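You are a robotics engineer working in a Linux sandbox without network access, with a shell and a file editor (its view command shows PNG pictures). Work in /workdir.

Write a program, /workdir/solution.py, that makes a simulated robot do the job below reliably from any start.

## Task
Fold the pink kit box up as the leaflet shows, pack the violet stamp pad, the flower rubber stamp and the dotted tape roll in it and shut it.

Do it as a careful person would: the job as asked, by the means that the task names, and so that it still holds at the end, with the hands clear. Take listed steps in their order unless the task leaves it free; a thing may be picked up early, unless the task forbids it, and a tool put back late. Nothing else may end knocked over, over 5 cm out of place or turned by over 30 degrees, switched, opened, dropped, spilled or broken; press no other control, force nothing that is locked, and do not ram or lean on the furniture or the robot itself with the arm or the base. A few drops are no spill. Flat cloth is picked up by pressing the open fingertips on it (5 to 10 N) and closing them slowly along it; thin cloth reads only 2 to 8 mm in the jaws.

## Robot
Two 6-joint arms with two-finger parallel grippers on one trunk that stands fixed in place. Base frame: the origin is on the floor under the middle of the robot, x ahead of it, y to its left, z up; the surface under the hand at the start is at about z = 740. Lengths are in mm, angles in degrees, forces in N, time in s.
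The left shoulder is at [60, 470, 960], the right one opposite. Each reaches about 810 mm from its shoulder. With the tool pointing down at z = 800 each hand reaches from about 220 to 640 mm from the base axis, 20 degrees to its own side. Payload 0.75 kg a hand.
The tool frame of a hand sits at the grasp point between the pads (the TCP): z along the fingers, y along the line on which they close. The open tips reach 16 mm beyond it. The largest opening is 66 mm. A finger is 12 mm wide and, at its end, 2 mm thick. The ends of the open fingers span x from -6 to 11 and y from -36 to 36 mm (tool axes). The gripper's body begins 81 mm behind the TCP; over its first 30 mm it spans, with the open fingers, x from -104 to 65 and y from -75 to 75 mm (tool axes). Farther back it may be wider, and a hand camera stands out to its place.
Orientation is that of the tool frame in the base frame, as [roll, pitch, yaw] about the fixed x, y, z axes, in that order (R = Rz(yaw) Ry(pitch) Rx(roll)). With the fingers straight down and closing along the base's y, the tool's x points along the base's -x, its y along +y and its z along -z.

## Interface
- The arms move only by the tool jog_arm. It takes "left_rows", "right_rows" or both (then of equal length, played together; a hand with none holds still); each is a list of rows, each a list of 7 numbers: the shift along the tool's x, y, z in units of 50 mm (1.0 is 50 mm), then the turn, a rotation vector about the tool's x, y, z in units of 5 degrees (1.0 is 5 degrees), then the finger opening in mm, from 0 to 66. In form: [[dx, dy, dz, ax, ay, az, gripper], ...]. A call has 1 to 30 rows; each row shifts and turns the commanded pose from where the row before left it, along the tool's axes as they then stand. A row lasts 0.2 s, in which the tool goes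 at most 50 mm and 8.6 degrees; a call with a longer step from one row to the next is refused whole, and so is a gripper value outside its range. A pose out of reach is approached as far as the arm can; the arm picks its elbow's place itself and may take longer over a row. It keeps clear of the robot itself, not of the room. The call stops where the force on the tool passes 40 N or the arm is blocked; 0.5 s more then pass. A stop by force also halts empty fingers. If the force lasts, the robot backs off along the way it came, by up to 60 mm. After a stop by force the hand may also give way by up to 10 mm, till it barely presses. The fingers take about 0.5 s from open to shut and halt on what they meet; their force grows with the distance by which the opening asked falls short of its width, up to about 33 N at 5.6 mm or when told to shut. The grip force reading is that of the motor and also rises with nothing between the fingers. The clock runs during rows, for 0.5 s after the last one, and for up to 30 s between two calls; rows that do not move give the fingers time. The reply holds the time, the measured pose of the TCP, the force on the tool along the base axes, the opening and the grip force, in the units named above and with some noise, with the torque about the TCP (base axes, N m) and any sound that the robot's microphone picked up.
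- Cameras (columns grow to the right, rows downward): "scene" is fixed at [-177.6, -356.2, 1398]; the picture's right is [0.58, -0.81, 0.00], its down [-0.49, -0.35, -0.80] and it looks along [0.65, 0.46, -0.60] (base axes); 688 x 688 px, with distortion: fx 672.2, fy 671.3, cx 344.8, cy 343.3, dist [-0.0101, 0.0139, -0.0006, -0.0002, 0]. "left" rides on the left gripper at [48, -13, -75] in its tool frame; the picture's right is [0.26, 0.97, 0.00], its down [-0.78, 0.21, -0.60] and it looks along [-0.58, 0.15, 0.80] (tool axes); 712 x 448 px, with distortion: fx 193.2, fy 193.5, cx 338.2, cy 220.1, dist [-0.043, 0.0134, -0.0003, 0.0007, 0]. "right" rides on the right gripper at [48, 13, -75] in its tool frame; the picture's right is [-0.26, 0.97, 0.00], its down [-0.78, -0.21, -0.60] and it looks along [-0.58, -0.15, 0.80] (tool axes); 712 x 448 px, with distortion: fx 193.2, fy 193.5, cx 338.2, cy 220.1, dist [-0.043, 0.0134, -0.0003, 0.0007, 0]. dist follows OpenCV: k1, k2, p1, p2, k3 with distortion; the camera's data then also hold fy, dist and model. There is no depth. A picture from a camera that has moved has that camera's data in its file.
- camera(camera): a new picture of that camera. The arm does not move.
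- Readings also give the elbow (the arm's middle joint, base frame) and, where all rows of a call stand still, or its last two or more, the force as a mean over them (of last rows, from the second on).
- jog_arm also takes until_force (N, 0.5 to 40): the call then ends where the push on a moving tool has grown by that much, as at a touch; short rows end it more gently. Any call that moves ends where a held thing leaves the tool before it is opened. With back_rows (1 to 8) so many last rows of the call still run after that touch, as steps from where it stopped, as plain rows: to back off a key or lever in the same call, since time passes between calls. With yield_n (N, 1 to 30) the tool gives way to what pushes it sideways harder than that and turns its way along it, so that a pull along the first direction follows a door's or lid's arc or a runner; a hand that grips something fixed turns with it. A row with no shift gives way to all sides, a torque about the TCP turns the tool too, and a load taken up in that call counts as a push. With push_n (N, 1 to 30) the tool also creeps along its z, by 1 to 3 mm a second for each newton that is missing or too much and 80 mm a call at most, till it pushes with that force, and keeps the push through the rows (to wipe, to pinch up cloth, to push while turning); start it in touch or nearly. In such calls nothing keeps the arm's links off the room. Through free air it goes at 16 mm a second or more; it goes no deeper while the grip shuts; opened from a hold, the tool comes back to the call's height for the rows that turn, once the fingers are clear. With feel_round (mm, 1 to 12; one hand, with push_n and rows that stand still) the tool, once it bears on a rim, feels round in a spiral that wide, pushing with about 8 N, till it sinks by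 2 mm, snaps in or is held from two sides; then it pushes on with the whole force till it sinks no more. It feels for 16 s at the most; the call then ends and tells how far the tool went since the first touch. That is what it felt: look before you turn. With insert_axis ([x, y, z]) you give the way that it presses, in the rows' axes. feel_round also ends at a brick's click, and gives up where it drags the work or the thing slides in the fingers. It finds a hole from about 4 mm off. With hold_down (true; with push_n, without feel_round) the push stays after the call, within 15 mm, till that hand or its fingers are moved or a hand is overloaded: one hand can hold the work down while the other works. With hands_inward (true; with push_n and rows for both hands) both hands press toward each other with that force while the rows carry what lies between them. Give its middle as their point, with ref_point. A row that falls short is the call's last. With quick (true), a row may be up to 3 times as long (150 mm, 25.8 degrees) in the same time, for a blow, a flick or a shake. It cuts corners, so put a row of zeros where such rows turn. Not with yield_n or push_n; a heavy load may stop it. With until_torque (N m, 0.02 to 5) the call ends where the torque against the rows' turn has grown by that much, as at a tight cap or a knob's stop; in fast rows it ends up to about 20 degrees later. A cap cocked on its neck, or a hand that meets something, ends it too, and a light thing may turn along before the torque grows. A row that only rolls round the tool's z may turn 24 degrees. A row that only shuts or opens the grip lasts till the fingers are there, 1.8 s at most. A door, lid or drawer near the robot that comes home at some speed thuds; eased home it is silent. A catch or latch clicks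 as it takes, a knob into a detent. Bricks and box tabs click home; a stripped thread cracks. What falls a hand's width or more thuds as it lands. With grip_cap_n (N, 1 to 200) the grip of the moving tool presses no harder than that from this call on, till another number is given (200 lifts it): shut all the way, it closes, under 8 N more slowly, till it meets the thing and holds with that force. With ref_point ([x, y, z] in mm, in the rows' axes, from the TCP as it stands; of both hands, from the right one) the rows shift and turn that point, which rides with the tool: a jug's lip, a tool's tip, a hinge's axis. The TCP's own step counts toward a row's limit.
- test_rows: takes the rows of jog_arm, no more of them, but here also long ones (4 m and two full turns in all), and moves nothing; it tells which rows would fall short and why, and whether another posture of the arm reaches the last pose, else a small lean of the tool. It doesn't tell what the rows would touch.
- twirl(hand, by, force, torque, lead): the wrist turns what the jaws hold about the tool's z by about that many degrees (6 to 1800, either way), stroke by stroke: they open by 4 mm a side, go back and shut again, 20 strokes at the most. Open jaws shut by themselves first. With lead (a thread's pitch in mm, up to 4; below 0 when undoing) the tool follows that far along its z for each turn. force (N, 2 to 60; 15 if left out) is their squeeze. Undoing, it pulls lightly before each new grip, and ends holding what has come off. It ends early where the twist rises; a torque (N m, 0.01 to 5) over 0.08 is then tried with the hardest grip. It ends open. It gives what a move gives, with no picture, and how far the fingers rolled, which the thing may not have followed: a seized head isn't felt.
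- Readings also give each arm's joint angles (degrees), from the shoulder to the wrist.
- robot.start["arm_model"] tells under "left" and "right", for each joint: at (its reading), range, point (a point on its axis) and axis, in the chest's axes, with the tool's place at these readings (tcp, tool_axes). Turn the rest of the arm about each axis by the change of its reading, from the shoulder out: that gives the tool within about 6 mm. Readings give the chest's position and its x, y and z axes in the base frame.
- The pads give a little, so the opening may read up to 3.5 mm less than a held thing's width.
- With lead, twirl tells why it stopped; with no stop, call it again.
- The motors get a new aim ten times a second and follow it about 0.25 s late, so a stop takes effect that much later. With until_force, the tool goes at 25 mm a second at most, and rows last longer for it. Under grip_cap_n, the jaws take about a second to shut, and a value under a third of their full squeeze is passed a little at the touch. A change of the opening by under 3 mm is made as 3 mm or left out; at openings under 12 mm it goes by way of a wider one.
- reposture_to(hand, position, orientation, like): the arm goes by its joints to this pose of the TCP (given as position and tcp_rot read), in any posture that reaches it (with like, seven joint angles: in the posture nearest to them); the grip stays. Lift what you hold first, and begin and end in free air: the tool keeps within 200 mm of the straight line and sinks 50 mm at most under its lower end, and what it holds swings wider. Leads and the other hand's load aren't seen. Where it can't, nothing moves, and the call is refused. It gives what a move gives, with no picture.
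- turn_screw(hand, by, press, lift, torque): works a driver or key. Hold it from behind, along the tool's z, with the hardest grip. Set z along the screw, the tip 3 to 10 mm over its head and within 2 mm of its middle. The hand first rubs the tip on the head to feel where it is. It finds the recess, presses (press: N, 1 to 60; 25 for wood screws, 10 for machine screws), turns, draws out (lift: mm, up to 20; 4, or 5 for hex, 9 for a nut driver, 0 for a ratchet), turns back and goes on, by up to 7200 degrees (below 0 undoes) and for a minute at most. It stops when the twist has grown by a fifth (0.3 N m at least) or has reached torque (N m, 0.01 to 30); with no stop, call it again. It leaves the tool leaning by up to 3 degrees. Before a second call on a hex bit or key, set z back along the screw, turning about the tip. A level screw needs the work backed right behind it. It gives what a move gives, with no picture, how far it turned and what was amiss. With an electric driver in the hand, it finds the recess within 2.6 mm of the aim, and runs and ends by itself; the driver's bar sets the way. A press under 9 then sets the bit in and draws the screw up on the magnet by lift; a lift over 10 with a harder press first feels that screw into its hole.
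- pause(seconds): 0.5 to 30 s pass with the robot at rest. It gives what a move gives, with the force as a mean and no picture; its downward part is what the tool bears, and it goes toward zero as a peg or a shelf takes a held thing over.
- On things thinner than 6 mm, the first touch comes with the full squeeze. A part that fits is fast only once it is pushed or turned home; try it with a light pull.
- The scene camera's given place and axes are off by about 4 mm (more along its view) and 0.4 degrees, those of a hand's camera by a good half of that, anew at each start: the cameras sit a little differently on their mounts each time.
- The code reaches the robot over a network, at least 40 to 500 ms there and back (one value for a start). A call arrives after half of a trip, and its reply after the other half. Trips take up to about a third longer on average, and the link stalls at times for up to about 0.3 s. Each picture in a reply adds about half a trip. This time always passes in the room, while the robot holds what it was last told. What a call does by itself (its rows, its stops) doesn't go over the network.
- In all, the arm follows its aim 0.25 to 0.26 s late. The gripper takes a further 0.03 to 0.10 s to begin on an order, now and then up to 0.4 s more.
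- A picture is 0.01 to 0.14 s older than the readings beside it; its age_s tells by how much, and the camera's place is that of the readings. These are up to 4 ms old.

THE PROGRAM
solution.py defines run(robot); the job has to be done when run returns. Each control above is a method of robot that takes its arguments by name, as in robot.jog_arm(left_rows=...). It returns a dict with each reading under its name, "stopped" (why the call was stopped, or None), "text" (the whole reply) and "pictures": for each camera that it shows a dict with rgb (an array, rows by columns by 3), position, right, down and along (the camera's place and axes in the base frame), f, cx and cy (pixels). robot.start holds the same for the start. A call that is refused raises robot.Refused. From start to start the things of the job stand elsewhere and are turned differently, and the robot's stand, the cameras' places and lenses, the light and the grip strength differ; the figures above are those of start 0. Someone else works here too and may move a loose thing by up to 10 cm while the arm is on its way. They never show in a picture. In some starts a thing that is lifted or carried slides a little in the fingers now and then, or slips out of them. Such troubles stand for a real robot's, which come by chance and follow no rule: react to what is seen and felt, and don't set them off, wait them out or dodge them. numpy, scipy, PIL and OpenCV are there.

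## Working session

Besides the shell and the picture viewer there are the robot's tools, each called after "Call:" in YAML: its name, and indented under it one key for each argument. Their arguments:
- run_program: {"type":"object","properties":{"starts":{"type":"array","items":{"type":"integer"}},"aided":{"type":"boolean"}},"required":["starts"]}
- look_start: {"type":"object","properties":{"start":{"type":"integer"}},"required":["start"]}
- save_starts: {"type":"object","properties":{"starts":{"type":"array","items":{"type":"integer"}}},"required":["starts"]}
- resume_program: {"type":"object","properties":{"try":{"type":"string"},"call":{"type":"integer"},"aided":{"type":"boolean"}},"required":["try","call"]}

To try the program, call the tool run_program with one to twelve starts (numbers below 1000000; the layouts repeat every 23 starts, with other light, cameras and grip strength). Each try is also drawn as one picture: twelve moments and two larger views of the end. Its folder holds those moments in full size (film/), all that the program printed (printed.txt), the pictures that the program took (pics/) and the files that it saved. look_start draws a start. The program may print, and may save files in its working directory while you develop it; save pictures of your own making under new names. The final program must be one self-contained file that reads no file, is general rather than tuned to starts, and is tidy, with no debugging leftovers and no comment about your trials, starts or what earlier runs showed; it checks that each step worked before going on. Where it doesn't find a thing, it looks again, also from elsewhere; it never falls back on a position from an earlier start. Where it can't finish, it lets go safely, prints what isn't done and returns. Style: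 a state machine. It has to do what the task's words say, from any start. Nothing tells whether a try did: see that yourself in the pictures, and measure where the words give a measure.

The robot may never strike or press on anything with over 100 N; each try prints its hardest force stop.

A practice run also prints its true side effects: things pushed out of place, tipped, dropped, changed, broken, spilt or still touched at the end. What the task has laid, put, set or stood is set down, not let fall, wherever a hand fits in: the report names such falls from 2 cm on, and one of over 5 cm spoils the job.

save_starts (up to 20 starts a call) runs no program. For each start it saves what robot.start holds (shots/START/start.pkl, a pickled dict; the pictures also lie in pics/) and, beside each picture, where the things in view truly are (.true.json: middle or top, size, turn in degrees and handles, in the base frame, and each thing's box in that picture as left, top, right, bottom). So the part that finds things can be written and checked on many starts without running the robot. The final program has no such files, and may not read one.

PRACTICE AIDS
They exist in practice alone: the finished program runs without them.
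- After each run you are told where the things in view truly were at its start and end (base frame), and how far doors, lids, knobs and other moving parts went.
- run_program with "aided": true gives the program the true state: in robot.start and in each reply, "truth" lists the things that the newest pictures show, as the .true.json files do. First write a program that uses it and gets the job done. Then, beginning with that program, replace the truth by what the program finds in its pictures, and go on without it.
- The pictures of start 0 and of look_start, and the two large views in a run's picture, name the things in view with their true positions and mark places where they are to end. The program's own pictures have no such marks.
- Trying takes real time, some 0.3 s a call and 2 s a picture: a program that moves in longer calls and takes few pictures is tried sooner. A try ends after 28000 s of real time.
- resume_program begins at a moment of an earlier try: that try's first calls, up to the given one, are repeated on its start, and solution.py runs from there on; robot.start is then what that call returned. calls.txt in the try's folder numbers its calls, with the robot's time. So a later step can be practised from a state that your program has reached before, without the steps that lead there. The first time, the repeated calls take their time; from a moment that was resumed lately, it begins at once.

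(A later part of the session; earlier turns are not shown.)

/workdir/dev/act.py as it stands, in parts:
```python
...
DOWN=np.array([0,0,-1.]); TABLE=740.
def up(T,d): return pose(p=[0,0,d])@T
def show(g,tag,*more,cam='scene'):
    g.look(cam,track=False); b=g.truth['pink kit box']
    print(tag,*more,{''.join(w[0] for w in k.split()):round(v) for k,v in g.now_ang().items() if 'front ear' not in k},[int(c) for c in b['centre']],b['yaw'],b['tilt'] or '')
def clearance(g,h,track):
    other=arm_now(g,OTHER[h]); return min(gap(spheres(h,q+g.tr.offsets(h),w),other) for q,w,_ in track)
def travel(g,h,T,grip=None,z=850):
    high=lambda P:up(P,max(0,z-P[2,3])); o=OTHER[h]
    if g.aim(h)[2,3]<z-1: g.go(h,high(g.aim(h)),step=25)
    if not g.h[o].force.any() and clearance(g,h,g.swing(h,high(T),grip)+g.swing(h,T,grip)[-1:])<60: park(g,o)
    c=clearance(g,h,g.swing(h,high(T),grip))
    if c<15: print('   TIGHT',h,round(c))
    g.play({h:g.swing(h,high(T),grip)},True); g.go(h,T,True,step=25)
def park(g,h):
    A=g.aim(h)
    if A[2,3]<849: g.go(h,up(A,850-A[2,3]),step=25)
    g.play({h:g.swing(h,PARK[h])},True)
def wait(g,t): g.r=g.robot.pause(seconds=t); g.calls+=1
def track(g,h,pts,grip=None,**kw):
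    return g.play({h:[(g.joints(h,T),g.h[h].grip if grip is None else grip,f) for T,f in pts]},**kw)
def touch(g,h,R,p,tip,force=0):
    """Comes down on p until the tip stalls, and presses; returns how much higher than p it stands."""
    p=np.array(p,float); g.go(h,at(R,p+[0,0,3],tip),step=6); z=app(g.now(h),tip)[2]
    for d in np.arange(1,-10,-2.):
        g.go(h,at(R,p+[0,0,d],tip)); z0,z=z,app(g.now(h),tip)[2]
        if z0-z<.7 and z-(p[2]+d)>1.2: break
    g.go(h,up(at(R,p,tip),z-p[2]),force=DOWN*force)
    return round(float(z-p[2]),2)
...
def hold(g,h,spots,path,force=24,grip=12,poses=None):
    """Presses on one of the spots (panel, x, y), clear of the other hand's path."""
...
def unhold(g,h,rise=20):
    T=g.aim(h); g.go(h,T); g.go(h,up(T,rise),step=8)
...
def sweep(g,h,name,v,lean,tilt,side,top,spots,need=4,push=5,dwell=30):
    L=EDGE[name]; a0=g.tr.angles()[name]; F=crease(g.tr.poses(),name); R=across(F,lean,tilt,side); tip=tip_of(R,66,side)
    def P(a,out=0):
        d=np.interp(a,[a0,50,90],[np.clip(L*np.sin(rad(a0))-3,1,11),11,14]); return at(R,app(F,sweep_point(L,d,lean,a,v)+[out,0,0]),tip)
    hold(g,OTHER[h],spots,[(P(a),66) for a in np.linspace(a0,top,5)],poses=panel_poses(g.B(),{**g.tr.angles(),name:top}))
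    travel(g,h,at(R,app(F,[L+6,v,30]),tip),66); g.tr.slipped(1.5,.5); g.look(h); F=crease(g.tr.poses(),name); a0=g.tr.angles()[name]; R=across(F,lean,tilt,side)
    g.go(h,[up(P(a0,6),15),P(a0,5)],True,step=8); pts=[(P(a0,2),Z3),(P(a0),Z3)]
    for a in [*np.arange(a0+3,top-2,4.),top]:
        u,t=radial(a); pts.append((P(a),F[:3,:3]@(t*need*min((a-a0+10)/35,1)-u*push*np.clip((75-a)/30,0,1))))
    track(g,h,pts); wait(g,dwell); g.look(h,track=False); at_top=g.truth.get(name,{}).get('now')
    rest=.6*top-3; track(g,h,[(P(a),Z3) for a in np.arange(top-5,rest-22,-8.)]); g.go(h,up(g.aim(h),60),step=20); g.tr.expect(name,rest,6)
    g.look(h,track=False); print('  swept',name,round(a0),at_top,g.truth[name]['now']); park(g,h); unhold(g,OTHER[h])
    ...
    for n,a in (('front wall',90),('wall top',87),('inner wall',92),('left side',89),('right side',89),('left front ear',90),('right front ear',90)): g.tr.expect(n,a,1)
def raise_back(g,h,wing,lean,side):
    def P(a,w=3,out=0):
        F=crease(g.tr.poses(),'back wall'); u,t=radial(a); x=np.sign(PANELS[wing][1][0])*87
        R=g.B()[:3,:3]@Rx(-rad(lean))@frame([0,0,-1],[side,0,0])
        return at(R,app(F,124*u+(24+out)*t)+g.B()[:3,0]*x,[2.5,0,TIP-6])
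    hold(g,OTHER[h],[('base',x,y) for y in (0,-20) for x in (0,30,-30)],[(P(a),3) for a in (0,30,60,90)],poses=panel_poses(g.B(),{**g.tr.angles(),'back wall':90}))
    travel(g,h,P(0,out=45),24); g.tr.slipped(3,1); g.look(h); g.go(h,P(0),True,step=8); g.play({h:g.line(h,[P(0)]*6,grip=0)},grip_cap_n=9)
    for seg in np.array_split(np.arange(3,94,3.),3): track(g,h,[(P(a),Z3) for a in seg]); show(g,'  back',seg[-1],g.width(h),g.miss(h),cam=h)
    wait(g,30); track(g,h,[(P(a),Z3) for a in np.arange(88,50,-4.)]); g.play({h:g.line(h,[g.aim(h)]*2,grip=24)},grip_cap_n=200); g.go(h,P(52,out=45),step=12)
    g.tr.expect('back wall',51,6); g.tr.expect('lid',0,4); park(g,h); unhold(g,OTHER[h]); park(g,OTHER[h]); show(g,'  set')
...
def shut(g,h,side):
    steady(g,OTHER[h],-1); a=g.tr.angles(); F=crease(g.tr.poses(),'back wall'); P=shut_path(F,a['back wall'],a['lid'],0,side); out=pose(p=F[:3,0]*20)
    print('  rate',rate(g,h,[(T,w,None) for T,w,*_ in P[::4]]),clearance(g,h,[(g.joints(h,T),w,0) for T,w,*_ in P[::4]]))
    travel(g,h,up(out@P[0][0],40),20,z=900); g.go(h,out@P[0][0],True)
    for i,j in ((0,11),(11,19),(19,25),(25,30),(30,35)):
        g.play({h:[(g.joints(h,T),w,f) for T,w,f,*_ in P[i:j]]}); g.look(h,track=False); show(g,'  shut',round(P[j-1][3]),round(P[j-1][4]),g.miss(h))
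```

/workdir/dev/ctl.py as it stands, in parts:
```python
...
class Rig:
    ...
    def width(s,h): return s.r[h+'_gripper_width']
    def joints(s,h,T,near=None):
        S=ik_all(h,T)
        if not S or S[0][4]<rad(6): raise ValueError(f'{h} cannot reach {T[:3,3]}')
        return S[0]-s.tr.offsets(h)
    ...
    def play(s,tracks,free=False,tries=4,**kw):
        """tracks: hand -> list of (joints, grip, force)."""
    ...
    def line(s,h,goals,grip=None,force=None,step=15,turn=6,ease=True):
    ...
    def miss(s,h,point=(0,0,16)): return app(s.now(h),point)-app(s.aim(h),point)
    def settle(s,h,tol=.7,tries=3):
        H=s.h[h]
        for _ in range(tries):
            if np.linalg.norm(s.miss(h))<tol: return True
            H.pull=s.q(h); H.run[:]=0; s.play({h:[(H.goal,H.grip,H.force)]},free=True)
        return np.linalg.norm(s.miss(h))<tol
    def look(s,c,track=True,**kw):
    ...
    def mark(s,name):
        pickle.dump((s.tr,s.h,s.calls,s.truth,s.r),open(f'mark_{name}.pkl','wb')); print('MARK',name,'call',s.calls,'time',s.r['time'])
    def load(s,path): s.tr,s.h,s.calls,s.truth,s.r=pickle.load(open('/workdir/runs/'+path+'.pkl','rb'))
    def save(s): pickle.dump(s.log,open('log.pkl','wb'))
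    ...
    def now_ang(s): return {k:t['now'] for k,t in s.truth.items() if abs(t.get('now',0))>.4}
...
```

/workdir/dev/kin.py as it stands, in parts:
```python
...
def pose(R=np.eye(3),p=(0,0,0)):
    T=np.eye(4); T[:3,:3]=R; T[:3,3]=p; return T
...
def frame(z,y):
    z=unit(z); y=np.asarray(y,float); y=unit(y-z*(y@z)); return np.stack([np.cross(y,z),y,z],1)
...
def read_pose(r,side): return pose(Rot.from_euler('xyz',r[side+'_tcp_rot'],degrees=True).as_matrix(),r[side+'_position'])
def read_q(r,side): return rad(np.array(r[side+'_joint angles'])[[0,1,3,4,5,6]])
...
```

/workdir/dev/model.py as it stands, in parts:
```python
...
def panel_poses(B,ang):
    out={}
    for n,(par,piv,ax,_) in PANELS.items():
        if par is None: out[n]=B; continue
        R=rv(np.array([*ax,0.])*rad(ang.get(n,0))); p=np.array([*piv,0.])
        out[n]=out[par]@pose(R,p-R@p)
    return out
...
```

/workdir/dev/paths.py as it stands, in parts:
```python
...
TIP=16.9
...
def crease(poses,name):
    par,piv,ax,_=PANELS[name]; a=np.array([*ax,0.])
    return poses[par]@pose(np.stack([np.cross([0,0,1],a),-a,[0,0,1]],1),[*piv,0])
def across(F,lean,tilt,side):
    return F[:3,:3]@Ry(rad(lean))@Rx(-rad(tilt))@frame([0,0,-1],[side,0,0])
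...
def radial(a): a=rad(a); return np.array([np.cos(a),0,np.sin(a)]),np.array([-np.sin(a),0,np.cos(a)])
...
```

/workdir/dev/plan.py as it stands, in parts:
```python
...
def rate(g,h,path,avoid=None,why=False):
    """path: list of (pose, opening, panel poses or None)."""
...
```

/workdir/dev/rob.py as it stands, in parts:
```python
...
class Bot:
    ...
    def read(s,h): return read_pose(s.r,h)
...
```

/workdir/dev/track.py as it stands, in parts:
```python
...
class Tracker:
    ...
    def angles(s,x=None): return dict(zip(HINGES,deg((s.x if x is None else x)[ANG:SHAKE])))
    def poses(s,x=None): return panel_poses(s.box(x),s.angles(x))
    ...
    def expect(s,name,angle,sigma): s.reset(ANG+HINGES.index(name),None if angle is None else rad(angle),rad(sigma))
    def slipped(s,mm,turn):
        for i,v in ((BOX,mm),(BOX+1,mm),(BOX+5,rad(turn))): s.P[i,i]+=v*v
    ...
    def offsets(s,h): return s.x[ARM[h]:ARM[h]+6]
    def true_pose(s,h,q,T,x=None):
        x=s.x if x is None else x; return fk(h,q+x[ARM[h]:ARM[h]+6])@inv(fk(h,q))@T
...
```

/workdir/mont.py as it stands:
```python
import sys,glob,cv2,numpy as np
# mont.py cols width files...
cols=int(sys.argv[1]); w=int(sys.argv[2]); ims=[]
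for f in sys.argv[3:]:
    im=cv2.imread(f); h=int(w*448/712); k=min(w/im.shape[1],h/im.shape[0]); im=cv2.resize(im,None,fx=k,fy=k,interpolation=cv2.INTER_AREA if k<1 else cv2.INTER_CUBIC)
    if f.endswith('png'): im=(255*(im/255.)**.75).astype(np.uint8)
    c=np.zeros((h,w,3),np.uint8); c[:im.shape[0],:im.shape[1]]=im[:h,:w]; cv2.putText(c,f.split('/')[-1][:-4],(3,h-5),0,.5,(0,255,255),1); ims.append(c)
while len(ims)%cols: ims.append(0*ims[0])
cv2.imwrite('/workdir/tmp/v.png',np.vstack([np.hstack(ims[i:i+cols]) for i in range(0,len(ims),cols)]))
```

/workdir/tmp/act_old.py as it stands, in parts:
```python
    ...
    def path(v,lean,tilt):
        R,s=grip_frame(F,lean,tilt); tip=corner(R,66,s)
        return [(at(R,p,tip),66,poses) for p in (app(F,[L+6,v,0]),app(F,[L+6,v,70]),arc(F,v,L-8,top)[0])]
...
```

```bash
cd /workdir; cat > tmp/l2.py <<'E'
import sys; sys.path.insert(0,'/workdir/dev')
from act import *
L=pickle.load(open('runs/042_start4/log.pkl','rb'))
i=[k for k,e in enumerate(L) if e.get('call')==508][0]; j=[k for k,e in enumerate(L) if e.get('call')==513][0]
tr=Tracker(); tr.x=L[j]['x']; print(tr.x[BOX:BOX+3],deg(tr.x[BOX+5]),tr.angles())
F=crease(tr.poses(),'lid flap')
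for e in L[i:j+1]:
    r=e['r']; T=tr.true_pose('left',read_q(r,'left'),read_pose(r,'left'))
    print(r['time'],[app(inv(F),app(T,[x,33*s,TIP])) for s in (1,-1) for x in (-6,11)],r['left_ft_force'],r['left_gripper_width'])
    if 'h' in e: print('   aim',app(inv(F),app(fk('left',e['h']['left']['goal']+tr.offsets('left')),[2.5,33,TIP])))
E
python3 tmp/l2.py
```

```text
[404.1 -90.1 741.4] 1.3320816971069722 {'right side': np.float64(90.4512135447005), 'left side': np.float64(88.65555269504893), 'right back ear': np.float64(86.51533729902724), 'left back ear': np.float64(86.31606029936889), 'right front ear': np.float64(89.98288630007029), 'left front ear': np.float64(89.90593046850316), 'front wall': np.float64(89.52130739397906), 'wall top': np.float64(87.0160313079467), 'inner wall': np.float64(91.99587154862877), 'back wall': np.float64(0.0008723434654477561), 'lid': np.float64(0.0005833850399089216), 'right lid wing': np.float64(95.26704711574551), 'left lid wing': np.float64(87.0), 'lid flap': np.float64(18.657414321396946)}
1292.1 [array([ 52.4, -48.8,  33.6]), array([ 52.2, -31.8,  33.6]), array([ -9.5, -49.3,  56.5]), array([ -9.7, -32.3,  56.5])] [1.9, -1.4, 3.2] 65.7
1294.6 [array([ 39.9, -49.6,   4. ]), array([ 40. , -32.6,   3.9]), array([-22.2, -49.3,  26.4]), array([-22.1, -32.3,  26.3])] [-10.2, 8.2, 8.3] 66.1
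   aim [ 39.9 -40.    2.7]
1301.5 [array([-22.9, -42.7,  18.2]), array([-22.7, -25.7,  18.2]), array([-84.9, -41.9,  40.8]), array([-84.7, -24.9,  40.8])] [-5.8, 6.5, 2.7] 65.7
   aim [-16.2 -40.   21.7]
1304.3 [array([-27.4, -45.2,   4.5]), array([-27.3, -28.2,   4.6]), array([-89.6, -44.8,  26.6]), array([-89.4, -27.8,  26.7])] [-10.6, 7.2, 8.3] 65.7
   aim [-26.3 -40.    6.1]
1335.0 [array([-28.8, -47.1,   4.3]), array([-28.7, -30.1,   4.3]), array([-90.9, -46.7,  26.6]), array([-90.8, -29.7,  26.6])] [-5.3, 4.3, 8.2] 65.7
```

```bash
cd /workdir; python3 - <<'E'
s=open('dev/act.py').read()
s=s.replace("travel(g,h,at(R,app(F,[L+6,v,30]),tip),66); g.tr","travel(g,h,at(R,app(F,[L+11,v,30]),tip),66); g.tr")
s=s.replace("g.go(h,[up(P(a0,6),15),P(a0,5)],True,step=8); pts=[(P(a0,2),Z3),(P(a0),Z3)]","g.go(h,[at(R,app(F,[L+11,v,z]),tip) for z in (16,3)],True,step=8); pts=[(P(a0,o),Z3) for o in (9,5,2,0)]")
open('dev/act.py','w').write(s)
E
cat > solution.py <<'E'
import sys; sys.path.insert(0,'/workdir/dev')
from act import *
def run(robot):
    g=Rig(robot)
    try: work(g)
    finally: g.save()
def work(g):
    g.load('042_start4/mark_pried')
    S=lambda *xs:[('lid',x,y) for x in xs for y in (140,165)]
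    sweep(g,'left','left lid wing',-215,10,0,-1,150,S(0,30,60)); sweep(g,'left','right lid wing',215,10,20,1,150,S(-40,0)); sweep(g,'left','lid flap',-40,20,0,1,170,S(-40,0,30)); park(g,'right'); g.look('scene'); g.mark('wings')
    raise_back(g,'left','left lid wing',15,1); g.look('scene'); print(g.tr.angles()); g.mark('back')
    shut(g,'left',1); g.mark('shut')
    unhold(g,'left',40); show(g,'free'); unhold(g,'right',30); park(g,'left'); park(g,'right'); wait(g,10); show(g,'end')
E
```

```text
(no output)
```

Call:
resume_program:
  try: "042_start4"
  call: 455
  aided: true

```text
start 4: the program ran to its end; ended at 1513 s after 135 calls; force stops 0; side effects: none; picture: runs/043_start4/film.png
truly, at the start (base frame, mm): pink kit box middle [392.0, 9.0, 741.0], turned -3.0 degrees; violet stamp pad middle [444.0, -259.0, 748.0], turned 48.0 degrees; pink kit box inside top [392.0, 10.0, 743.0], turned -3.0 degrees; flower rubber stamp middle [455.0, -347.0, 749.0], turned 93.0 degrees; dotted tape roll middle [534.0, -282.0, 749.0], turned 161.0 degrees; pink kit box inner wall middle [385.0, -143.0, 741.0], turned to -0.0 degrees (shut 90.0, open 0.0); pink kit box left side middle [276.0, 14.0, 741.0], turned to 0.0 degrees (shut 90.0, open 0.0); pink kit box back wall middle [396.0, 105.0, 741.0], turned to -0.0 degrees (shut 90.0, open 0.0); pink kit box wall top middle [387.0, -115.0, 741.0], turned to -0.0 degrees (shut 90.0, open 0.0); pink kit box left back ear middle [280.0, 109.0, 741.0], turned to 0.0 degrees (shut 90.0, open 0.0); pink kit box front wall middle [388.0, -87.0, 741.0], turned to -0.0 degrees (shut 90.0, open 0.0); pink kit box left front ear middle [272.0, -84.0, 741.0], turned to -0.0 degrees (shut 90.0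, open 0.0); pink kit box right side middle [508.0, 4.0, 741.0], turned to 0.0 degrees (shut 90.0, open 0.0); pink kit box right back ear middle [512.0, 99.0, 741.0], turned to 0.0 degrees (shut 90.0, open 0.0); pink kit box lid middle [400.0, 196.0, 741.0], turned to -0.0 degrees (shut 90.0, open 0.0); pink kit box left lid wing middle [295.0, 203.0, 741.0], turned to 0.0 degrees (shut 90.0, open 0.0)
truly, at the end (base frame, mm): pink kit box middle [397.0, -97.0, 742.0], turned -1.0 degrees; violet stamp pad middle [443.0, -268.0, 748.0], turned 47.0 degrees; pink kit box inside top [397.0, -95.0, 743.0], turned -1.0 degrees; dotted tape roll middle [534.0, -282.0, 749.0], turned 161.0 degrees; red swatch pad middle [295.0, 530.0, 752.0], turned -90.0 degrees; spine bar middle [351.0, 530.0, 751.0], turned -90.0 degrees; purple swatch pad middle [419.0, 530.0, 752.0], turned -90.0 degrees; slatted paper rest middle [410.0, 530.0, 744.0], turned -90.0 degrees; pink kit box wall top middle [396.0, -165.0, 791.0], turned to 84.7 degrees (shut 90.0, open 0.0); pink kit box front wall middle [396.0, -169.0, 766.0], turned to 89.4 degrees (shut 90.0, open 0.0); pink kit box inner wall middle [396.0, -162.0, 767.0], turned to 94.4 degrees (shut 90.0, open 0.0); orange swatch pad middle [497.0, 530.0, 752.0], turned -90.0 degrees; pink kit box lid flap middle [398.0, -42.0, 901.0], turned to 103.3 degrees (shut 90.0, open 0.0); pink kit box left side middle [305.0, -95.0, 766.0], turned to 89.7 degrees (shut 90.0, open 0.0); pink kit box left lid wing middle [310.0, -27.0, 844.0], turned to 88.4 degrees (shut 90.0, open 0.0); spacing quad middle [243.0, -729.0, 749.0], turned -90.0 degrees
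truly, parts that move: pink kit box inner wall turns from 90 (shut) to 0 (open) degrees: -0 at the start, -0 to 98.7 on the way, 94.4 at the end; pink kit box left side turns from 90 (shut) to 0 (open) degrees: 0 at the start, 0 to 89.9 on the way, 89.7 at the end; pink kit box back wall turns from 90 (shut) to 0 (open) degrees: -0 at the start, -0 to 90.5 on the way, 85.6 at the end; pink kit box wall top turns from 90 (shut) to 0 (open) degrees: -0 at the start, -0 to 84.7 on the way, 84.7 at the end; pink kit box left back ear turns from 90 (shut) to 0 (open) degrees: 0 at the start, 0 to 89.2 on the way, 89.1 at the end; pink kit box front wall turns from 90 (shut) to 0 (open) degrees: -0 at the start, -0 to 90.4 on the way, 89.4 at the end; pink kit box left front ear turns from 90 (shut) to 0 (open) degrees: -0 at the start, -0 to 89.6 on the way, 89.6 at the end; pink kit box right side turns from 90 (shut) to 0 (open) degrees: 0 at the start, 0 to 91.6 on the way, 89.8 at the end
'l': 4, 'iw': 99, 'lbe': 88, 'rlw': 95, 'bw': 50, 'ls': 90, 'rbe': 87, 'rs': 90, 'fw': 90, 'wt': 80} [394, -95, 741] 0.0 
  back 93.0 0.8 [ 1.5  2.4 -1.7] {'lf': 137, 'llw': 93, 'l': 7, 'iw': 99, 'lbe': 89, 'rlw': 95, 'bw': 76, 'ls': 90, 'rbe': 89, 'rs': 90, 'fw': 90, 'wt': 80} [394, -95, 741] 0.0 
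   STOPPED 541 stopped in row 5 (left hand): the held thing left the tool; the comman
  set {'lf': 104, 'llw': 88, 'l': -1, 'iw': 99, 'lbe': 89, 'rlw': 95, 'bw': 76, 'ls': 90, 'rbe': 89, 'rs': 90, 'fw': 90, 'wt': 80} [394, -96, 741] 0.0 
{'right side': np.float64(90.66625448421865), 'left side': np.float64(88.50499085118976), 'right back ear': np.float64(86.54511458880015), 'left back ear': np.float64(85.74940591994942), 'right front ear': np.float64(89.98433711583904), 'left front ear': np.float64(89.89612466663971), 'front wall': np.float64(89.27834532782157), 'wall top': np.float64(86.90055165368027), 'inner wall': np.float64(92.0275286535763), 'back wall': np.float64(34.48303309687163), 'lid': np.float64(-4.076570001503007), 'right lid wing': np.float64(97.64420460118825), 'left lid wing': np.float64(90.88781491311559), 'lid flap': np.float64(106.80132243676306)}
MARK back call 551 time 1443.6
  steady 1.29 [ 0.7 -1.  -0.4]
  rate 0.6531569298705189 34.08490888913723
  shut 90 0 [-2.4  0.5 -1.4] {'lf': 104, 'llw': 88, 'l': 6, 'iw': 96, 'lbe': 89, 'rlw': 95, 'bw': 84, 'ls': 90, 'rbe': 85, 'rs': 90, 'fw': 90, 'wt': 83} [394, -96, 742] 0.0 
  shut 90 30 [ 1.6  3.  -3.6] {'lf': 104, 'llw': 88, 'l': 28, 'iw': 95, 'lbe': 89, 'rlw': 95, 'bw': 90, 'ls': 90, 'rbe': 90, 'rs': 90, 'fw': 90, 'wt': 84} [394, -96, 743] 0.0 1
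  shut 90 53 [ 1.9  3.8 -7.3] {'lf': 104, 'llw': 88, 'l': 54, 'iw': 94, 'lbe': 89, 'rlw': 95, 'bw': 90, 'ls': 90, 'rbe': 90, 'rs': 90, 'fw': 90, 'wt': 85} [394, -96, 742] 0.0 1
  shut 90 71 [ 2.2  3.6 -7.2] {'lf': 104, 'llw': 88, 'l': 74, 'iw': 94, 'lbe': 89, 'rlw': 95, 'bw': 90, 'ls': 90, 'rbe': 90, 'rs': 90, 'fw': 89, 'wt': 85} [394, -96, 742] 0.0 1
  shut 90 90 [ 2.7  4.3 -5. ] {'lf': 103, 'llw': 88, 'l': 93, 'iw': 94, 'lbe': 89, 'rlw': 95, 'bw': 90, 'ls': 90, 'rbe': 90, 'rs': 90, 'fw': 89, 'wt': 85} [394, -96, 742] 0.0 
MARK shut call 579 time 1481.0
free {'lf': 103, 'llw': 88, 'l': 77, 'iw': 94, 'lbe': 89, 'rlw': 95, 'bw': 86, 'ls': 90, 'rbe': 89, 'rs': 90, 'fw': 89, 'wt': 85} [394, -96, 742] 0.0 
end {'lf': 103, 'llw': 88, 'l': 77, 'iw': 94, 'lbe': 89, 'rlw': 95, 'bw': 86, 'ls': 90, 'rbe': 89, 'rs': 90, 'fw': 89, 'wt': 85} [397, -97, 742] -1.0
```

```bash
cd /workdir; R=runs/043_start4; head -14 $R/printed.txt | cut -c1-220; ls $R | tr '\n' ' ' | tail -c 600; python3 mont.py 3 560 $R/v0533_left.jpg $R/v0537_left.jpg $R/v0576_scene.jpg $R/v0578_left.jpg $R/v0579_scene.jpg $R/v0590_scene.jpg 2>&1 | tail -1
```

```text
  plan hold right (4, np.int64(90), 40, 0) 0.5
  swept left lid wing 16 154.5 92.5
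  plan hold right (0, np.int64(30), 20, 180) 0.99
  swept right lid wing 19 159.2 95.4
  plan hold right (0, np.int64(90), 20, 180) 0.99
  swept lid flap 18 172.0 103.6
MARK wings call 522 time 1356.9
  plan hold right (3, np.int64(90), 10, 180) 1.0
  back 33.0 2.7 [ 0.2  5.5 -4.1] {'lf': 104, 'llw': 90, 'l': 8, 'iw': 99, 'lbe': 88, 'rlw': 95, 'bw': 24, 'ls': 90, 'rbe': 84, 'rs': 90, 'fw': 90, 'wt': 80} [394, -95, 741] 0.0 
  back 63.0 2.7 [ 0.1  6.  -3.5] {'lf': 112, 'llw': 90, 'l': 4, 'iw': 99, 'lbe': 88, 'rlw': 95, 'bw': 50, 'ls': 90, 'rbe': 87, 'rs': 90, 'fw': 90, 'wt': 80} [394, -95, 741] 0.0 
  back 93.0 0.8 [ 1.5  2.4 -1.7] {'lf': 137, 'llw': 93, 'l': 7, 'iw': 99, 'lbe': 89, 'rlw': 95, 'bw': 76, 'ls': 90, 'rbe': 89, 'rs': 90, 'fw': 90, 'wt': 80} [394, -95, 741] 0.0 
   STOPPED 541 stopped in row 5 (left hand): the held thing left the tool; the comman
  set {'lf': 104, 'llw': 88, 'l': -1, 'iw': 99, 'lbe': 89, 'rlw': 95, 'bw': 76, 'ls': 90, 'rbe': 89, 'rs': 90, 'fw': 90, 'wt': 80} [394, -96, 741] 0.0 
{'right side': np.float64(90.66625448421865), 'left side': np.float64(88.50499085118976), 'right back ear': np.float64(86.54511458880015), 'left back ear': np.float64(85.74940591994942), 'right front ear': np.float64(89.
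calls.txt film film.png log.pkl mark_back.pkl mark_shut.pkl mark_wings.pkl pics printed.txt solution.py v0465_left.jpg v0470_left.jpg v0473_left.jpg v0486_left.jpg v0491_left.jpg v0494_left.jpg v0508_left.jpg v0513_left.jpg v0516_left.jpg v0522_scene.jpg v0531_left.jpg v0535_left.jpg v0537_left.jpg v0539_left.jpg v0550_scene.jpg v0551_scene.jpg v0554_right.jpg v0566_left.jpg v0567_scene.jpg v0569_left.jpg v0570_scene.jpg v0572_left.jpg v0573_scene.jpg v0575_left.jpg v0576_scene.jpg v0578_left.jpg v0579_scene.jpg v0582_scene.jpg v0590_scene.jpg AttributeError: 'NoneType' object has no attribute 'shape'
```

View /workdir/runs/043_start4/film.png

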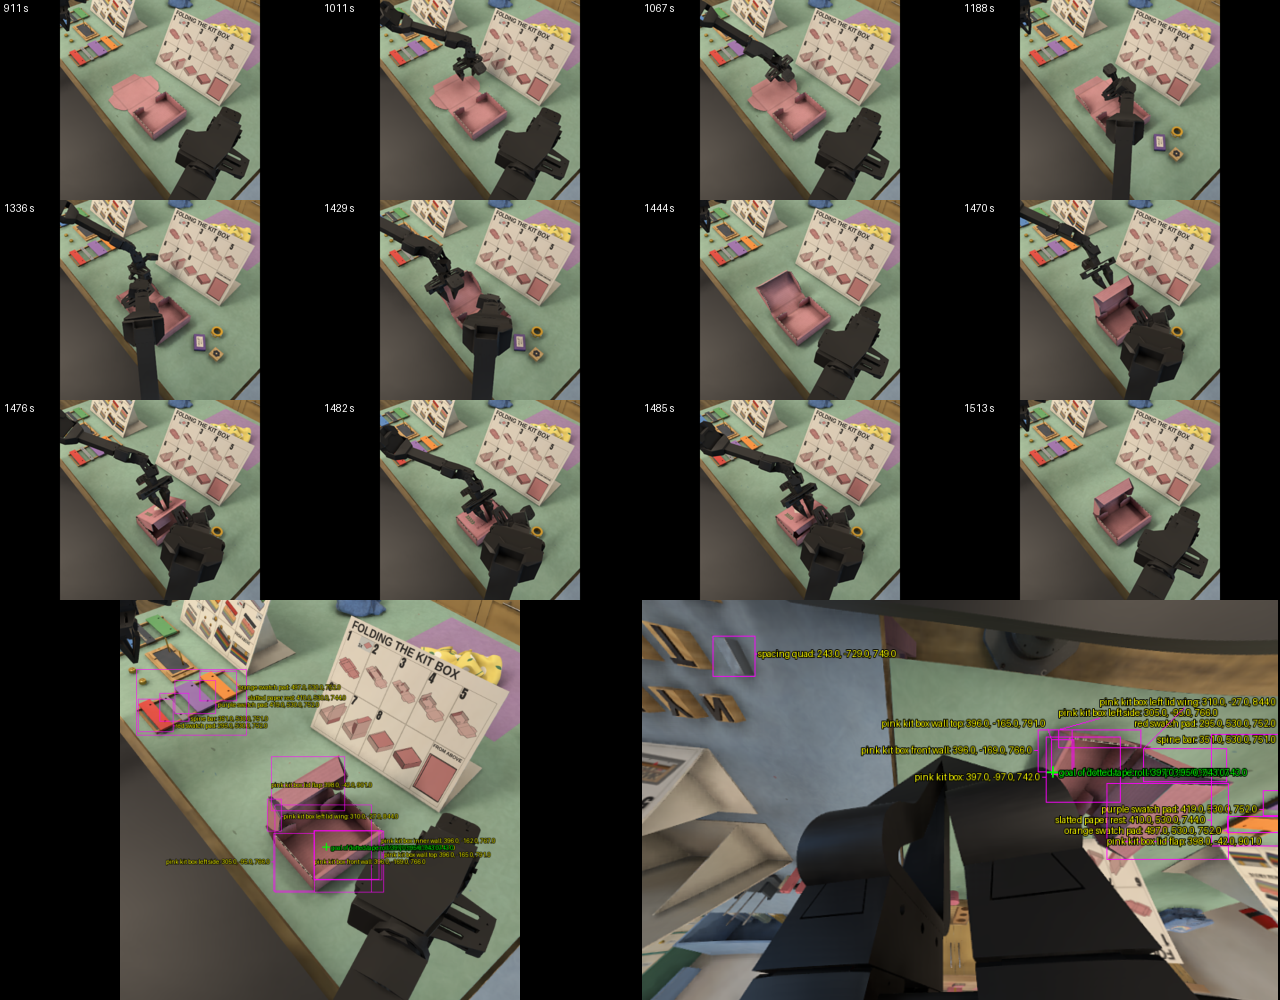

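```bash
cd /workdir; python3 - <<'E'
s=open('dev/act.py').read()
s=s[:s.index('def raise_back')]+'''def lift_lid(g,h,wing,lean,side,top=50):
    def P(a,w=3,out=0):
        F=crease(g.tr.poses(),'back wall'); u,t=radial(a); x=np.sign(PANELS[wing][1][0])*87
        R=g.B()[:3,:3]@Rx(-rad(lean))@frame([0,0,-1],[side,0,0])
        return at(R,app(F,124*u+(24+out)*t)+g.B()[:3,0]*x,[2.5,0,TIP-6])
    F=crease(g.tr.poses(),'back wall')
    hold(g,OTHER[h],[('base',x,y) for y in (0,-20) for x in (0,30,-30)],[(P(a),3) for a in (0,30,50)]+lid_path(F,[(15,0),(90,0)],1)[::3],poses=panel_poses(g.B(),{**g.tr.angles(),'back wall':90}))
    travel(g,h,P(0,out=45),24); g.tr.slipped(3,1); g.look(h); g.go(h,P(0),True,step=8); g.play({h:g.line(h,[P(0)]*6,grip=0)},grip_cap_n=9)
    track(g,h,[(P(a),Z3) for a in np.arange(3,top+1,3.)]); show(g,'  back',g.width(h),g.miss(h),cam=h)
    wait(g,10); track(g,h,[(P(a),Z3) for a in np.arange(top-4,20,-4.)]); g.play({h:g.line(h,[g.aim(h)]*2,grip=24)},grip_cap_n=200); g.go(h,P(22,out=45),step=12)
    g.tr.expect('back wall',16,6); g.tr.expect('lid',0,3); park(g,h); g.look('scene'); print('   back',g.tr.angles()['back wall'],g.tr.angles()['lid'],g.now_ang().get('back wall'))
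def lid_path(F,keys,side,v=0):
    keys=np.array(keys,float); S=np.r_[0,np.cumsum(np.abs(np.diff(keys,axis=0)).sum(1))]; rows=[]
    for s in np.linspace(0,S[-1],int(S[-1]/4)+2):
        back,lid=np.interp(s,S,keys[:,0]),np.interp(s,S,keys[:,1]); psi=back+lid; u,t=radial(psi)
        lean=np.interp(psi,[10,45,120,180],[38,50,40,35]); R=F[:3,:3]@Ry(rad(lean))@frame([0,0,-1],[0,side,0])
        p=49.2*radial(back)[0]+133*u-HALF*t-np.interp(psi,[5,15,50,110],[10,22,22,28])*radial(max(psi,108-lean))[0]+[0,v,0]
        x=max((-6,11),key=lambda x:(F[:3,:3]@t)@R[:,0]*x)
        rows.append((at(R,app(F,p),[x,0,TIP]),20,F[:3,:3]@t*np.interp(psi,[20,90,180],[0.5,1.5,2])))
    return rows
def push_lid(g,h,keys,side=1,begin=False):
    F=crease(g.tr.poses(),'back wall'); P=lid_path(F,keys,side)
    if begin:
        print('  rate',rate(g,h,[(T,w,None) for T,w,_ in P[::4]]),clearance(g,h,[(g.joints(h,T),w,0) for T,w,_ in P[::4]]))
        out=pose(p=F[:3,0]*30); travel(g,h,up(out@P[0][0],30),20,z=900); g.go(h,out@P[0][0],True)
    g.play({h:[(g.joints(h,T),w,f) for T,w,f in P]}); g.look(h,track=False); show(g,'  lid',keys[-1],g.miss(h))
def raise_back(g,h):
    lift_lid(g,h,'left lid wing',15,1); a=g.tr.angles()
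    push_lid(g,h,[(a['back wall'],a['lid']),(90,8)],begin=True); wait(g,30); push_lid(g,h,[(90,8),(35,0)])
    g.go(h,pose(p=g.B()[:3,1]*35)@g.aim(h)); g.go(h,up(g.aim(h),60)); park(g,h); unhold(g,OTHER[h]); park(g,OTHER[h])
    g.tr.expect('back wall',42,6); g.tr.expect('lid',-2,3); g.look('scene')
def steady(g,h,side,w,lean=34,force=20):
    def spot(z=0):
        F=crease(g.tr.poses(),'front wall'); return across(F,lean,0,side),app(F,[-3,0,51+z]),np.array([2.5,side*(w/2+2),TIP])
    travel(g,h,at(*spot(20)),w); g.tr.slipped(3,1); g.look(h)
    g.go(h,at(*spot(8)),True); g.settle(h,tries=2); print('  steady',touch(g,h,*spot(),force),g.miss(h),g.width(h))
def shut(g,h):
    o=OTHER[h]; steady(g,o,-1,7); a=g.tr.angles()
    push_lid(g,h,[(a['back wall'],a['lid']),(90,4),(90,50)],begin=True)
    for k in ((50,60),(60,66),(66,72),(72,78)): push_lid(g,h,[(90,k[0]),(90,k[1])])
    g.look(o,track=False); g.mark('tucked'); T=g.aim(o); g.go(o,T); g.go(o,T@pose(p=[0,0,-30]))
    push_lid(g,h,[(90,78),(90,90)]); g.look(o,track=False)
'''
open('dev/act.py','w').write(s)
E
cat > solution.py <<'E'
import sys; sys.path.insert(0,'/workdir/dev')
from act import *
def run(robot):
    g=Rig(robot)
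    try: work(g)
    finally: g.save()
def work(g):
    g.load('042_start4/mark_pried')
    S=lambda *xs:[('lid',x,y) for x in xs for y in (140,165)]
    sweep(g,'left','left lid wing',-215,10,0,-1,146,S(0,30,60)); sweep(g,'left','right lid wing',215,10,20,1,137,S(-40,0)); sweep(g,'left','lid flap',-40,20,0,1,143,S(-40,0,30)); park(g,'right'); g.look('scene'); g.mark('wings')
    raise_back(g,'left'); g.mark('back')
    shut(g,'left'); g.mark('shut'); g.go('left',g.aim('left'),force=DOWN*10); wait(g,30); show(g,'pressed')
    unhold(g,'left',40); show(g,'free'); park(g,'left'); park(g,'right'); wait(g,10); show(g,'end')
E
sed -i "s/if 'front ear' not in k}/if k in('lid','back wall','lid flap','left lid wing','right lid wing')}/" dev/act.py
```

```text
(no output)
```

Call:
resume_program:
  try: "042_start4"
  call: 455
  aided: true

```text
start 4: the program crashed; ended at 1512 s after 130 calls; force stops 1, the hardest at 46 N; side effects: kit box roll is still touched; kit box lid is still touched; kit box flap is still touched; picture: runs/044_start4/film.png
truly, at the start (base frame, mm): pink kit box middle [392.0, 9.0, 741.0], turned -3.0 degrees; violet stamp pad middle [444.0, -259.0, 748.0], turned 48.0 degrees; pink kit box inside top [392.0, 10.0, 743.0], turned -3.0 degrees; flower rubber stamp middle [455.0, -347.0, 749.0], turned 93.0 degrees; dotted tape roll middle [534.0, -282.0, 749.0], turned 161.0 degrees; pink kit box inner wall middle [385.0, -143.0, 741.0], turned to -0.0 degrees (shut 90.0, open 0.0); pink kit box left side middle [276.0, 14.0, 741.0], turned to 0.0 degrees (shut 90.0, open 0.0); pink kit box back wall middle [396.0, 105.0, 741.0], turned to -0.0 degrees (shut 90.0, open 0.0); pink kit box wall top middle [387.0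, -115.0, 741.0], turned to -0.0 degrees (shut 90.0, open 0.0); pink kit box left back ear middle [280.0, 109.0, 741.0], turned to 0.0 degrees (shut 90.0, open 0.0); pink kit box front wall middle [388.0, -87.0, 741.0], turned to -0.0 degrees (shut 90.0, open 0.0); pink kit box left front ear middle [272.0, -84.0, 741.0], turned to -0.0 degrees (shut 90.0, open 0.0); pink kit box right side middle [508.0, 4.0, 741.0], turned to 0.0 degrees (shut 90.0, open 0.0); pink kit box right back ear middle [512.0, 99.0, 741.0], turned to 0.0 degrees (shut 90.0, open 0.0); pink kit box lid middle [400.0, 196.0, 741.0], turned to -0.0 degrees (shut 90.0, open 0.0); pink kit box left lid wing middle [295.0, 203.0, 741.0], turned to 0.0 degrees (shut 90.0, open 0.0)
truly, at the end (base frame, mm): pink kit box middle [394.0, -114.0, 770.0], turned -1.0 degrees; violet stamp pad middle [443.0, -268.0, 748.0], turned 47.0 degrees; pink kit box inside top [394.0, -113.0, 772.0], turned -1.0 degrees; flower rubber stamp middle [455.0, -347.0, 749.0], turned 93.0 degrees; dotted tape roll middle [534.0, -282.0, 749.0], turned 161.0 degrees; pink kit box wall top middle [392.0, -196.0, 787.0], turned to 92.9 degrees (shut 90.0, open 0.0); pink kit box lid middle [394.0, -130.0, 871.0], turned to 41.0 degrees (shut 90.0, open 0.0); pink kit box inner wall middle [393.0, -183.0, 766.0], turned to 86.2 degrees (shut 90.0, open 0.0); pink kit box front wall middle [392.0, -189.0, 764.0], turned to 89.4 degrees (shut 90.0, open 0.0); pink kit box lid flap middle [392.0, -195.0, 878.0], turned to 102.7 degrees (shut 90.0, open 0.0); pink kit box right lid wing middle [485.0, -142.0, 855.0], turned to 77.3 degrees (shut 90.0, open 0.0); pink kit box left lid wing middle [306.0, -138.0, 855.0],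 turned to 89.1 degrees (shut 90.0, open 0.0); pink kit box back wall middle [395.0, -59.0, 822.0], turned to 91.2 degrees (shut 90.0, open 0.0); pink kit box right side middle [486.0, -126.0, 793.0], turned to 89.3 degrees (shut 90.0, open 0.0); pink kit box left back ear middle [330.0, -67.0, 817.0], turned to 107.0 degrees (shut 90.0, open 0.0); pink kit box left side middle [302.0, -122.0, 793.0], turned to 89.7 degrees (shut 90.0, open 0.0)
truly, parts that move: pink kit box inner wall turns from 90 (shut) to 0 (open) degrees: -0 at the start, -0 to 98.6 on the way, 86.2 at the end; pink kit box left side turns from 90 (shut) to 0 (open) degrees: 0 at the start, 0 to 89.9 on the way, 89.7 at the end; pink kit box back wall turns from 90 (shut) to 0 (open) degrees: -0 at the start, -0 to 91.2 on the way, 91.2 at the end; pink kit box wall top turns from 90 (shut) to 0 (open) degrees: -0 at the start, -0 to 92.9 on the way, 92.9 at the end; pink kit box left back ear turns from 90 (shut) to 0 (open) degrees: 0 at the start, 0 to 107 on the way, 107 at the end; pink kit box front wall turns from 90 (shut) to 0 (open) degrees: -0 at the start, -0 to 90.6 on the way, 89.4 at the end; pink kit box left front ear turns from 90 (shut) to 0 (open) degrees: -0 at the start, -0 to 90.9 on the way, 89.6 at the end; pink kit box right side turns from 90 (shut) to 0 (open) degrees: 0 at the start, 0 to 91.6 on the way, 89.3 at the end
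ept right lid wing 20 132.7 79.0
  plan hold right (0, np.int64(90), 20, 180) 0.99
  swept lid flap 19 147.2 87.9
MARK wings call 524 time 1357.5
  plan hold right (3, np.int64(0), 10, 0) 1.0
  back 2.7 [ 1.2  9.3 -4.8] {'lf': 89, 'llw': 90, 'l': 1, 'rlw': 79, 'bw': 40} [390, -104, 741] -1.0 
   back 15.922039664316742 -0.29727893797565735 17.0
  rate 1.06 56.19225867360758
  lid (90, 8) [ 0.1  4.7 -9.3] {'lf': 90, 'llw': 89, 'l': 6, 'rlw': 79, 'bw': 88} [390, -105, 741] -1.0 
  lid (35, 0) [-3.4 -0.3 -2.4] {'lf': 88, 'llw': 89, 'l': 1, 'rlw': 79, 'bw': 44} [390, -106, 741] -1.0 
MARK back call 562 time 1476.4
  steady 0.27 [ 0.3  0.2 -1.3] 3.0
  rate 1.06 77.81881178345552
  lid (90, 50) [ 2.  -0.8 12.4] {'lf': 88, 'llw': 89, 'l': 41, 'rlw': 78, 'bw': 91} [390, -106, 750] -1.0 7
  lid (90, 60) [ 3.  -6.1 30. ] {'lf': 90, 'llw': 89, 'l': 41, 'rlw': 78, 'bw': 91} [391, -110, 765] -1.0 20
   STOPPED 582 stopped in row 3 (right hand): the force on the tool passed its limit 
  lid (90, 66) [ 0.  0. -0.] {'lf': 101, 'llw': 89, 'l': 41, 'rlw': 78, 'bw': 91} [392, -111, 770] -1.0 23
Traceback (most recent call last):
  File "solution.py", line 5, in run
    try: work(g)
         ~~~~^^^
  File "solution.py", line 12, in work
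    shut(g,'left'); g.mark('shut'); g.go('left',g.aim('left'),force=DOWN*10); wait(g,30); show(g,'pressed')
    ~~~~^^^^^^^^^^
  File "/workdir/dev/act.py", line 176, in shut
    for k in ((50,60),(60,66),(66,72),(72,78)): push_lid(g,h,[(90,k[0]),(90,k[1])])
                                                ~~~~~~~~^^^^^^^^^^^^^^^^^^^^^^^^^^^
  File "/workdir/dev/act.py", line 162, in push_lid
    g.play({h:[(g.joints(h,T),w,f) for T,w,f in P]}); g.look(h,track=False); show(g,'  lid',keys[-1],g.miss(h))
    ~~~~~~^^^^^^^^^^^^^^^^^^^^^^^^^^^^^^^^^^^^^^^^^^
  File "/workdir/dev/ctl.py", line 60, in play
    if np.linalg.norm(s.miss(h))>35: raise ValueError(f'{h} lost {s.miss(h)} {s.r["text"][:200]}')
                                     ^^^^^^^^^^^^^^^^^^^^^^^^^^^^^^^^^^^^^^^^^^^^^^^^^^^^^^^^^^^^^
ValueError: left lost [ 5.6 -9.1 53.1] time: 1511.4
left_position: [395.3, -134.4, 886.7]
left_tcp_rot: [-179.7, -39.8, -90.3]
left_ft_force: [-13.2, 24.0, 23.3]
left_wrist_torque: [-0.27, 0.29, -0.14]
left_gripper_width: 21.7
left_gripper
```

```bash
cd /workdir; cut -c1-170 runs/044_start4/printed.txt | grep -v plan
```

```text
  swept left lid wing 16 150.2 89.8
  swept right lid wing 20 132.7 79.0
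  swept lid flap 19 147.2 87.9
MARK wings call 524 time 1357.5
  back 2.7 [ 1.2  9.3 -4.8] {'lf': 89, 'llw': 90, 'l': 1, 'rlw': 79, 'bw': 40} [390, -104, 741] -1.0 
   back 15.922039664316742 -0.29727893797565735 17.0
  rate 1.06 56.19225867360758
  lid (90, 8) [ 0.1  4.7 -9.3] {'lf': 90, 'llw': 89, 'l': 6, 'rlw': 79, 'bw': 88} [390, -105, 741] -1.0 
  lid (35, 0) [-3.4 -0.3 -2.4] {'lf': 88, 'llw': 89, 'l': 1, 'rlw': 79, 'bw': 44} [390, -106, 741] -1.0 
MARK back call 562 time 1476.4
  steady 0.27 [ 0.3  0.2 -1.3] 3.0
  rate 1.06 77.81881178345552
  lid (90, 50) [ 2.  -0.8 12.4] {'lf': 88, 'llw': 89, 'l': 41, 'rlw': 78, 'bw': 91} [390, -106, 750] -1.0 7
  lid (90, 60) [ 3.  -6.1 30. ] {'lf': 90, 'llw': 89, 'l': 41, 'rlw': 78, 'bw': 91} [391, -110, 765] -1.0 20
   STOPPED 582 stopped in row 3 (right hand): the force on the tool passed its limit 
  lid (90, 66) [ 0.  0. -0.] {'lf': 101, 'llw': 89, 'l': 41, 'rlw': 78, 'bw': 91} [392, -111, 770] -1.0 23
Traceback (most recent call last):
  File "solution.py", line 5, in run
    try: work(g)
         ~~~~^^^
  File "solution.py", line 12, in work
    shut(g,'left'); g.mark('shut'); g.go('left',g.aim('left'),force=DOWN*10); wait(g,30); show(g,'pressed')
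    ~~~~^^^^^^^^^^
  File "/workdir/dev/act.py", line 176, in shut
    for k in ((50,60),(60,66),(66,72),(72,78)): push_lid(g,h,[(90,k[0]),(90,k[1])])
                                                ~~~~~~~~^^^^^^^^^^^^^^^^^^^^^^^^^^^
  File "/workdir/dev/act.py", line 162, in push_lid
    g.play({h:[(g.joints(h,T),w,f) for T,w,f in P]}); g.look(h,track=False); show(g,'  lid',keys[-1],g.miss(h))
    ~~~~~~^^^^^^^^^^^^^^^^^^^^^^^^^^^^^^^^^^^^^^^^^^
  File "/workdir/dev/ctl.py", line 60, in play
    if np.linalg.norm(s.miss(h))>35: raise ValueError(f'{h} lost {s.miss(h)} {s.r["text"][:200]}')
                                     ^^^^^^^^^^^^^^^^^^^^^^^^^^^^^^^^^^^^^^^^^^^^^^^^^^^^^^^^^^^^^
ValueError: left lost [ 5.6 -9.1 53.1] time: 1511.4
left_position: [395.3, -134.4, 886.7]
left_tcp_rot: [-179.7, -39.8, -90.3]
left_ft_force: [-13.2, 24.0, 23.3]
left_wrist_torque: [-0.27, 0.29, -0.14]
left_gripper_width: 21.7
left_gripper
```

```bash
cd /workdir; python3 - <<'E'
s=open('dev/act.py').read()
a=s.index("    travel(g,h,at(R,app(F,[L+11,v,30]),tip),66)"); b=s.index("    for a in [*np.arange(a0+3,top-2,4.),top]:")
s=s[:a]+'''    out=lambda z:at(R,app(F,[L*np.cos(rad(a0))+13,v,z]),tip)
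    travel(g,h,out(L*np.sin(rad(a0))+18),66); g.tr.slipped(1.5,.5); g.look(h); F=crease(g.tr.poses(),name); a0=g.tr.angles()[name]; R=across(F,lean,tilt,side)
    z=max(L*np.sin(rad(a0))-13,3); g.go(h,[out(z+13),out(z)],True,step=8); pts=[(P(a0,o),Z3) for o in (9,5,2,0)]
'''+s[b:]
s=s.replace("rest=.6*top-3;","rest=.6*top;")
open('dev/act.py','w').write(s)
s=open('solution.py').read()
a=s.index("    g.load"); b=s.index("    raise_back")
s=s[:a]+'''    g.load('044_start4/mark_wings'); print(g.tr.angles()['right lid wing'])
    S=lambda *xs:[('lid',x,y) for x in xs for y in (140,165)]
    sweep(g,'left','right lid wing',205,10,20,1,147,S(-40,0)); park(g,'right'); g.look('scene'); g.mark('wings')
'''+s[b:]
open('solution.py','w').write(s)
E
```

```text
(no output)
```

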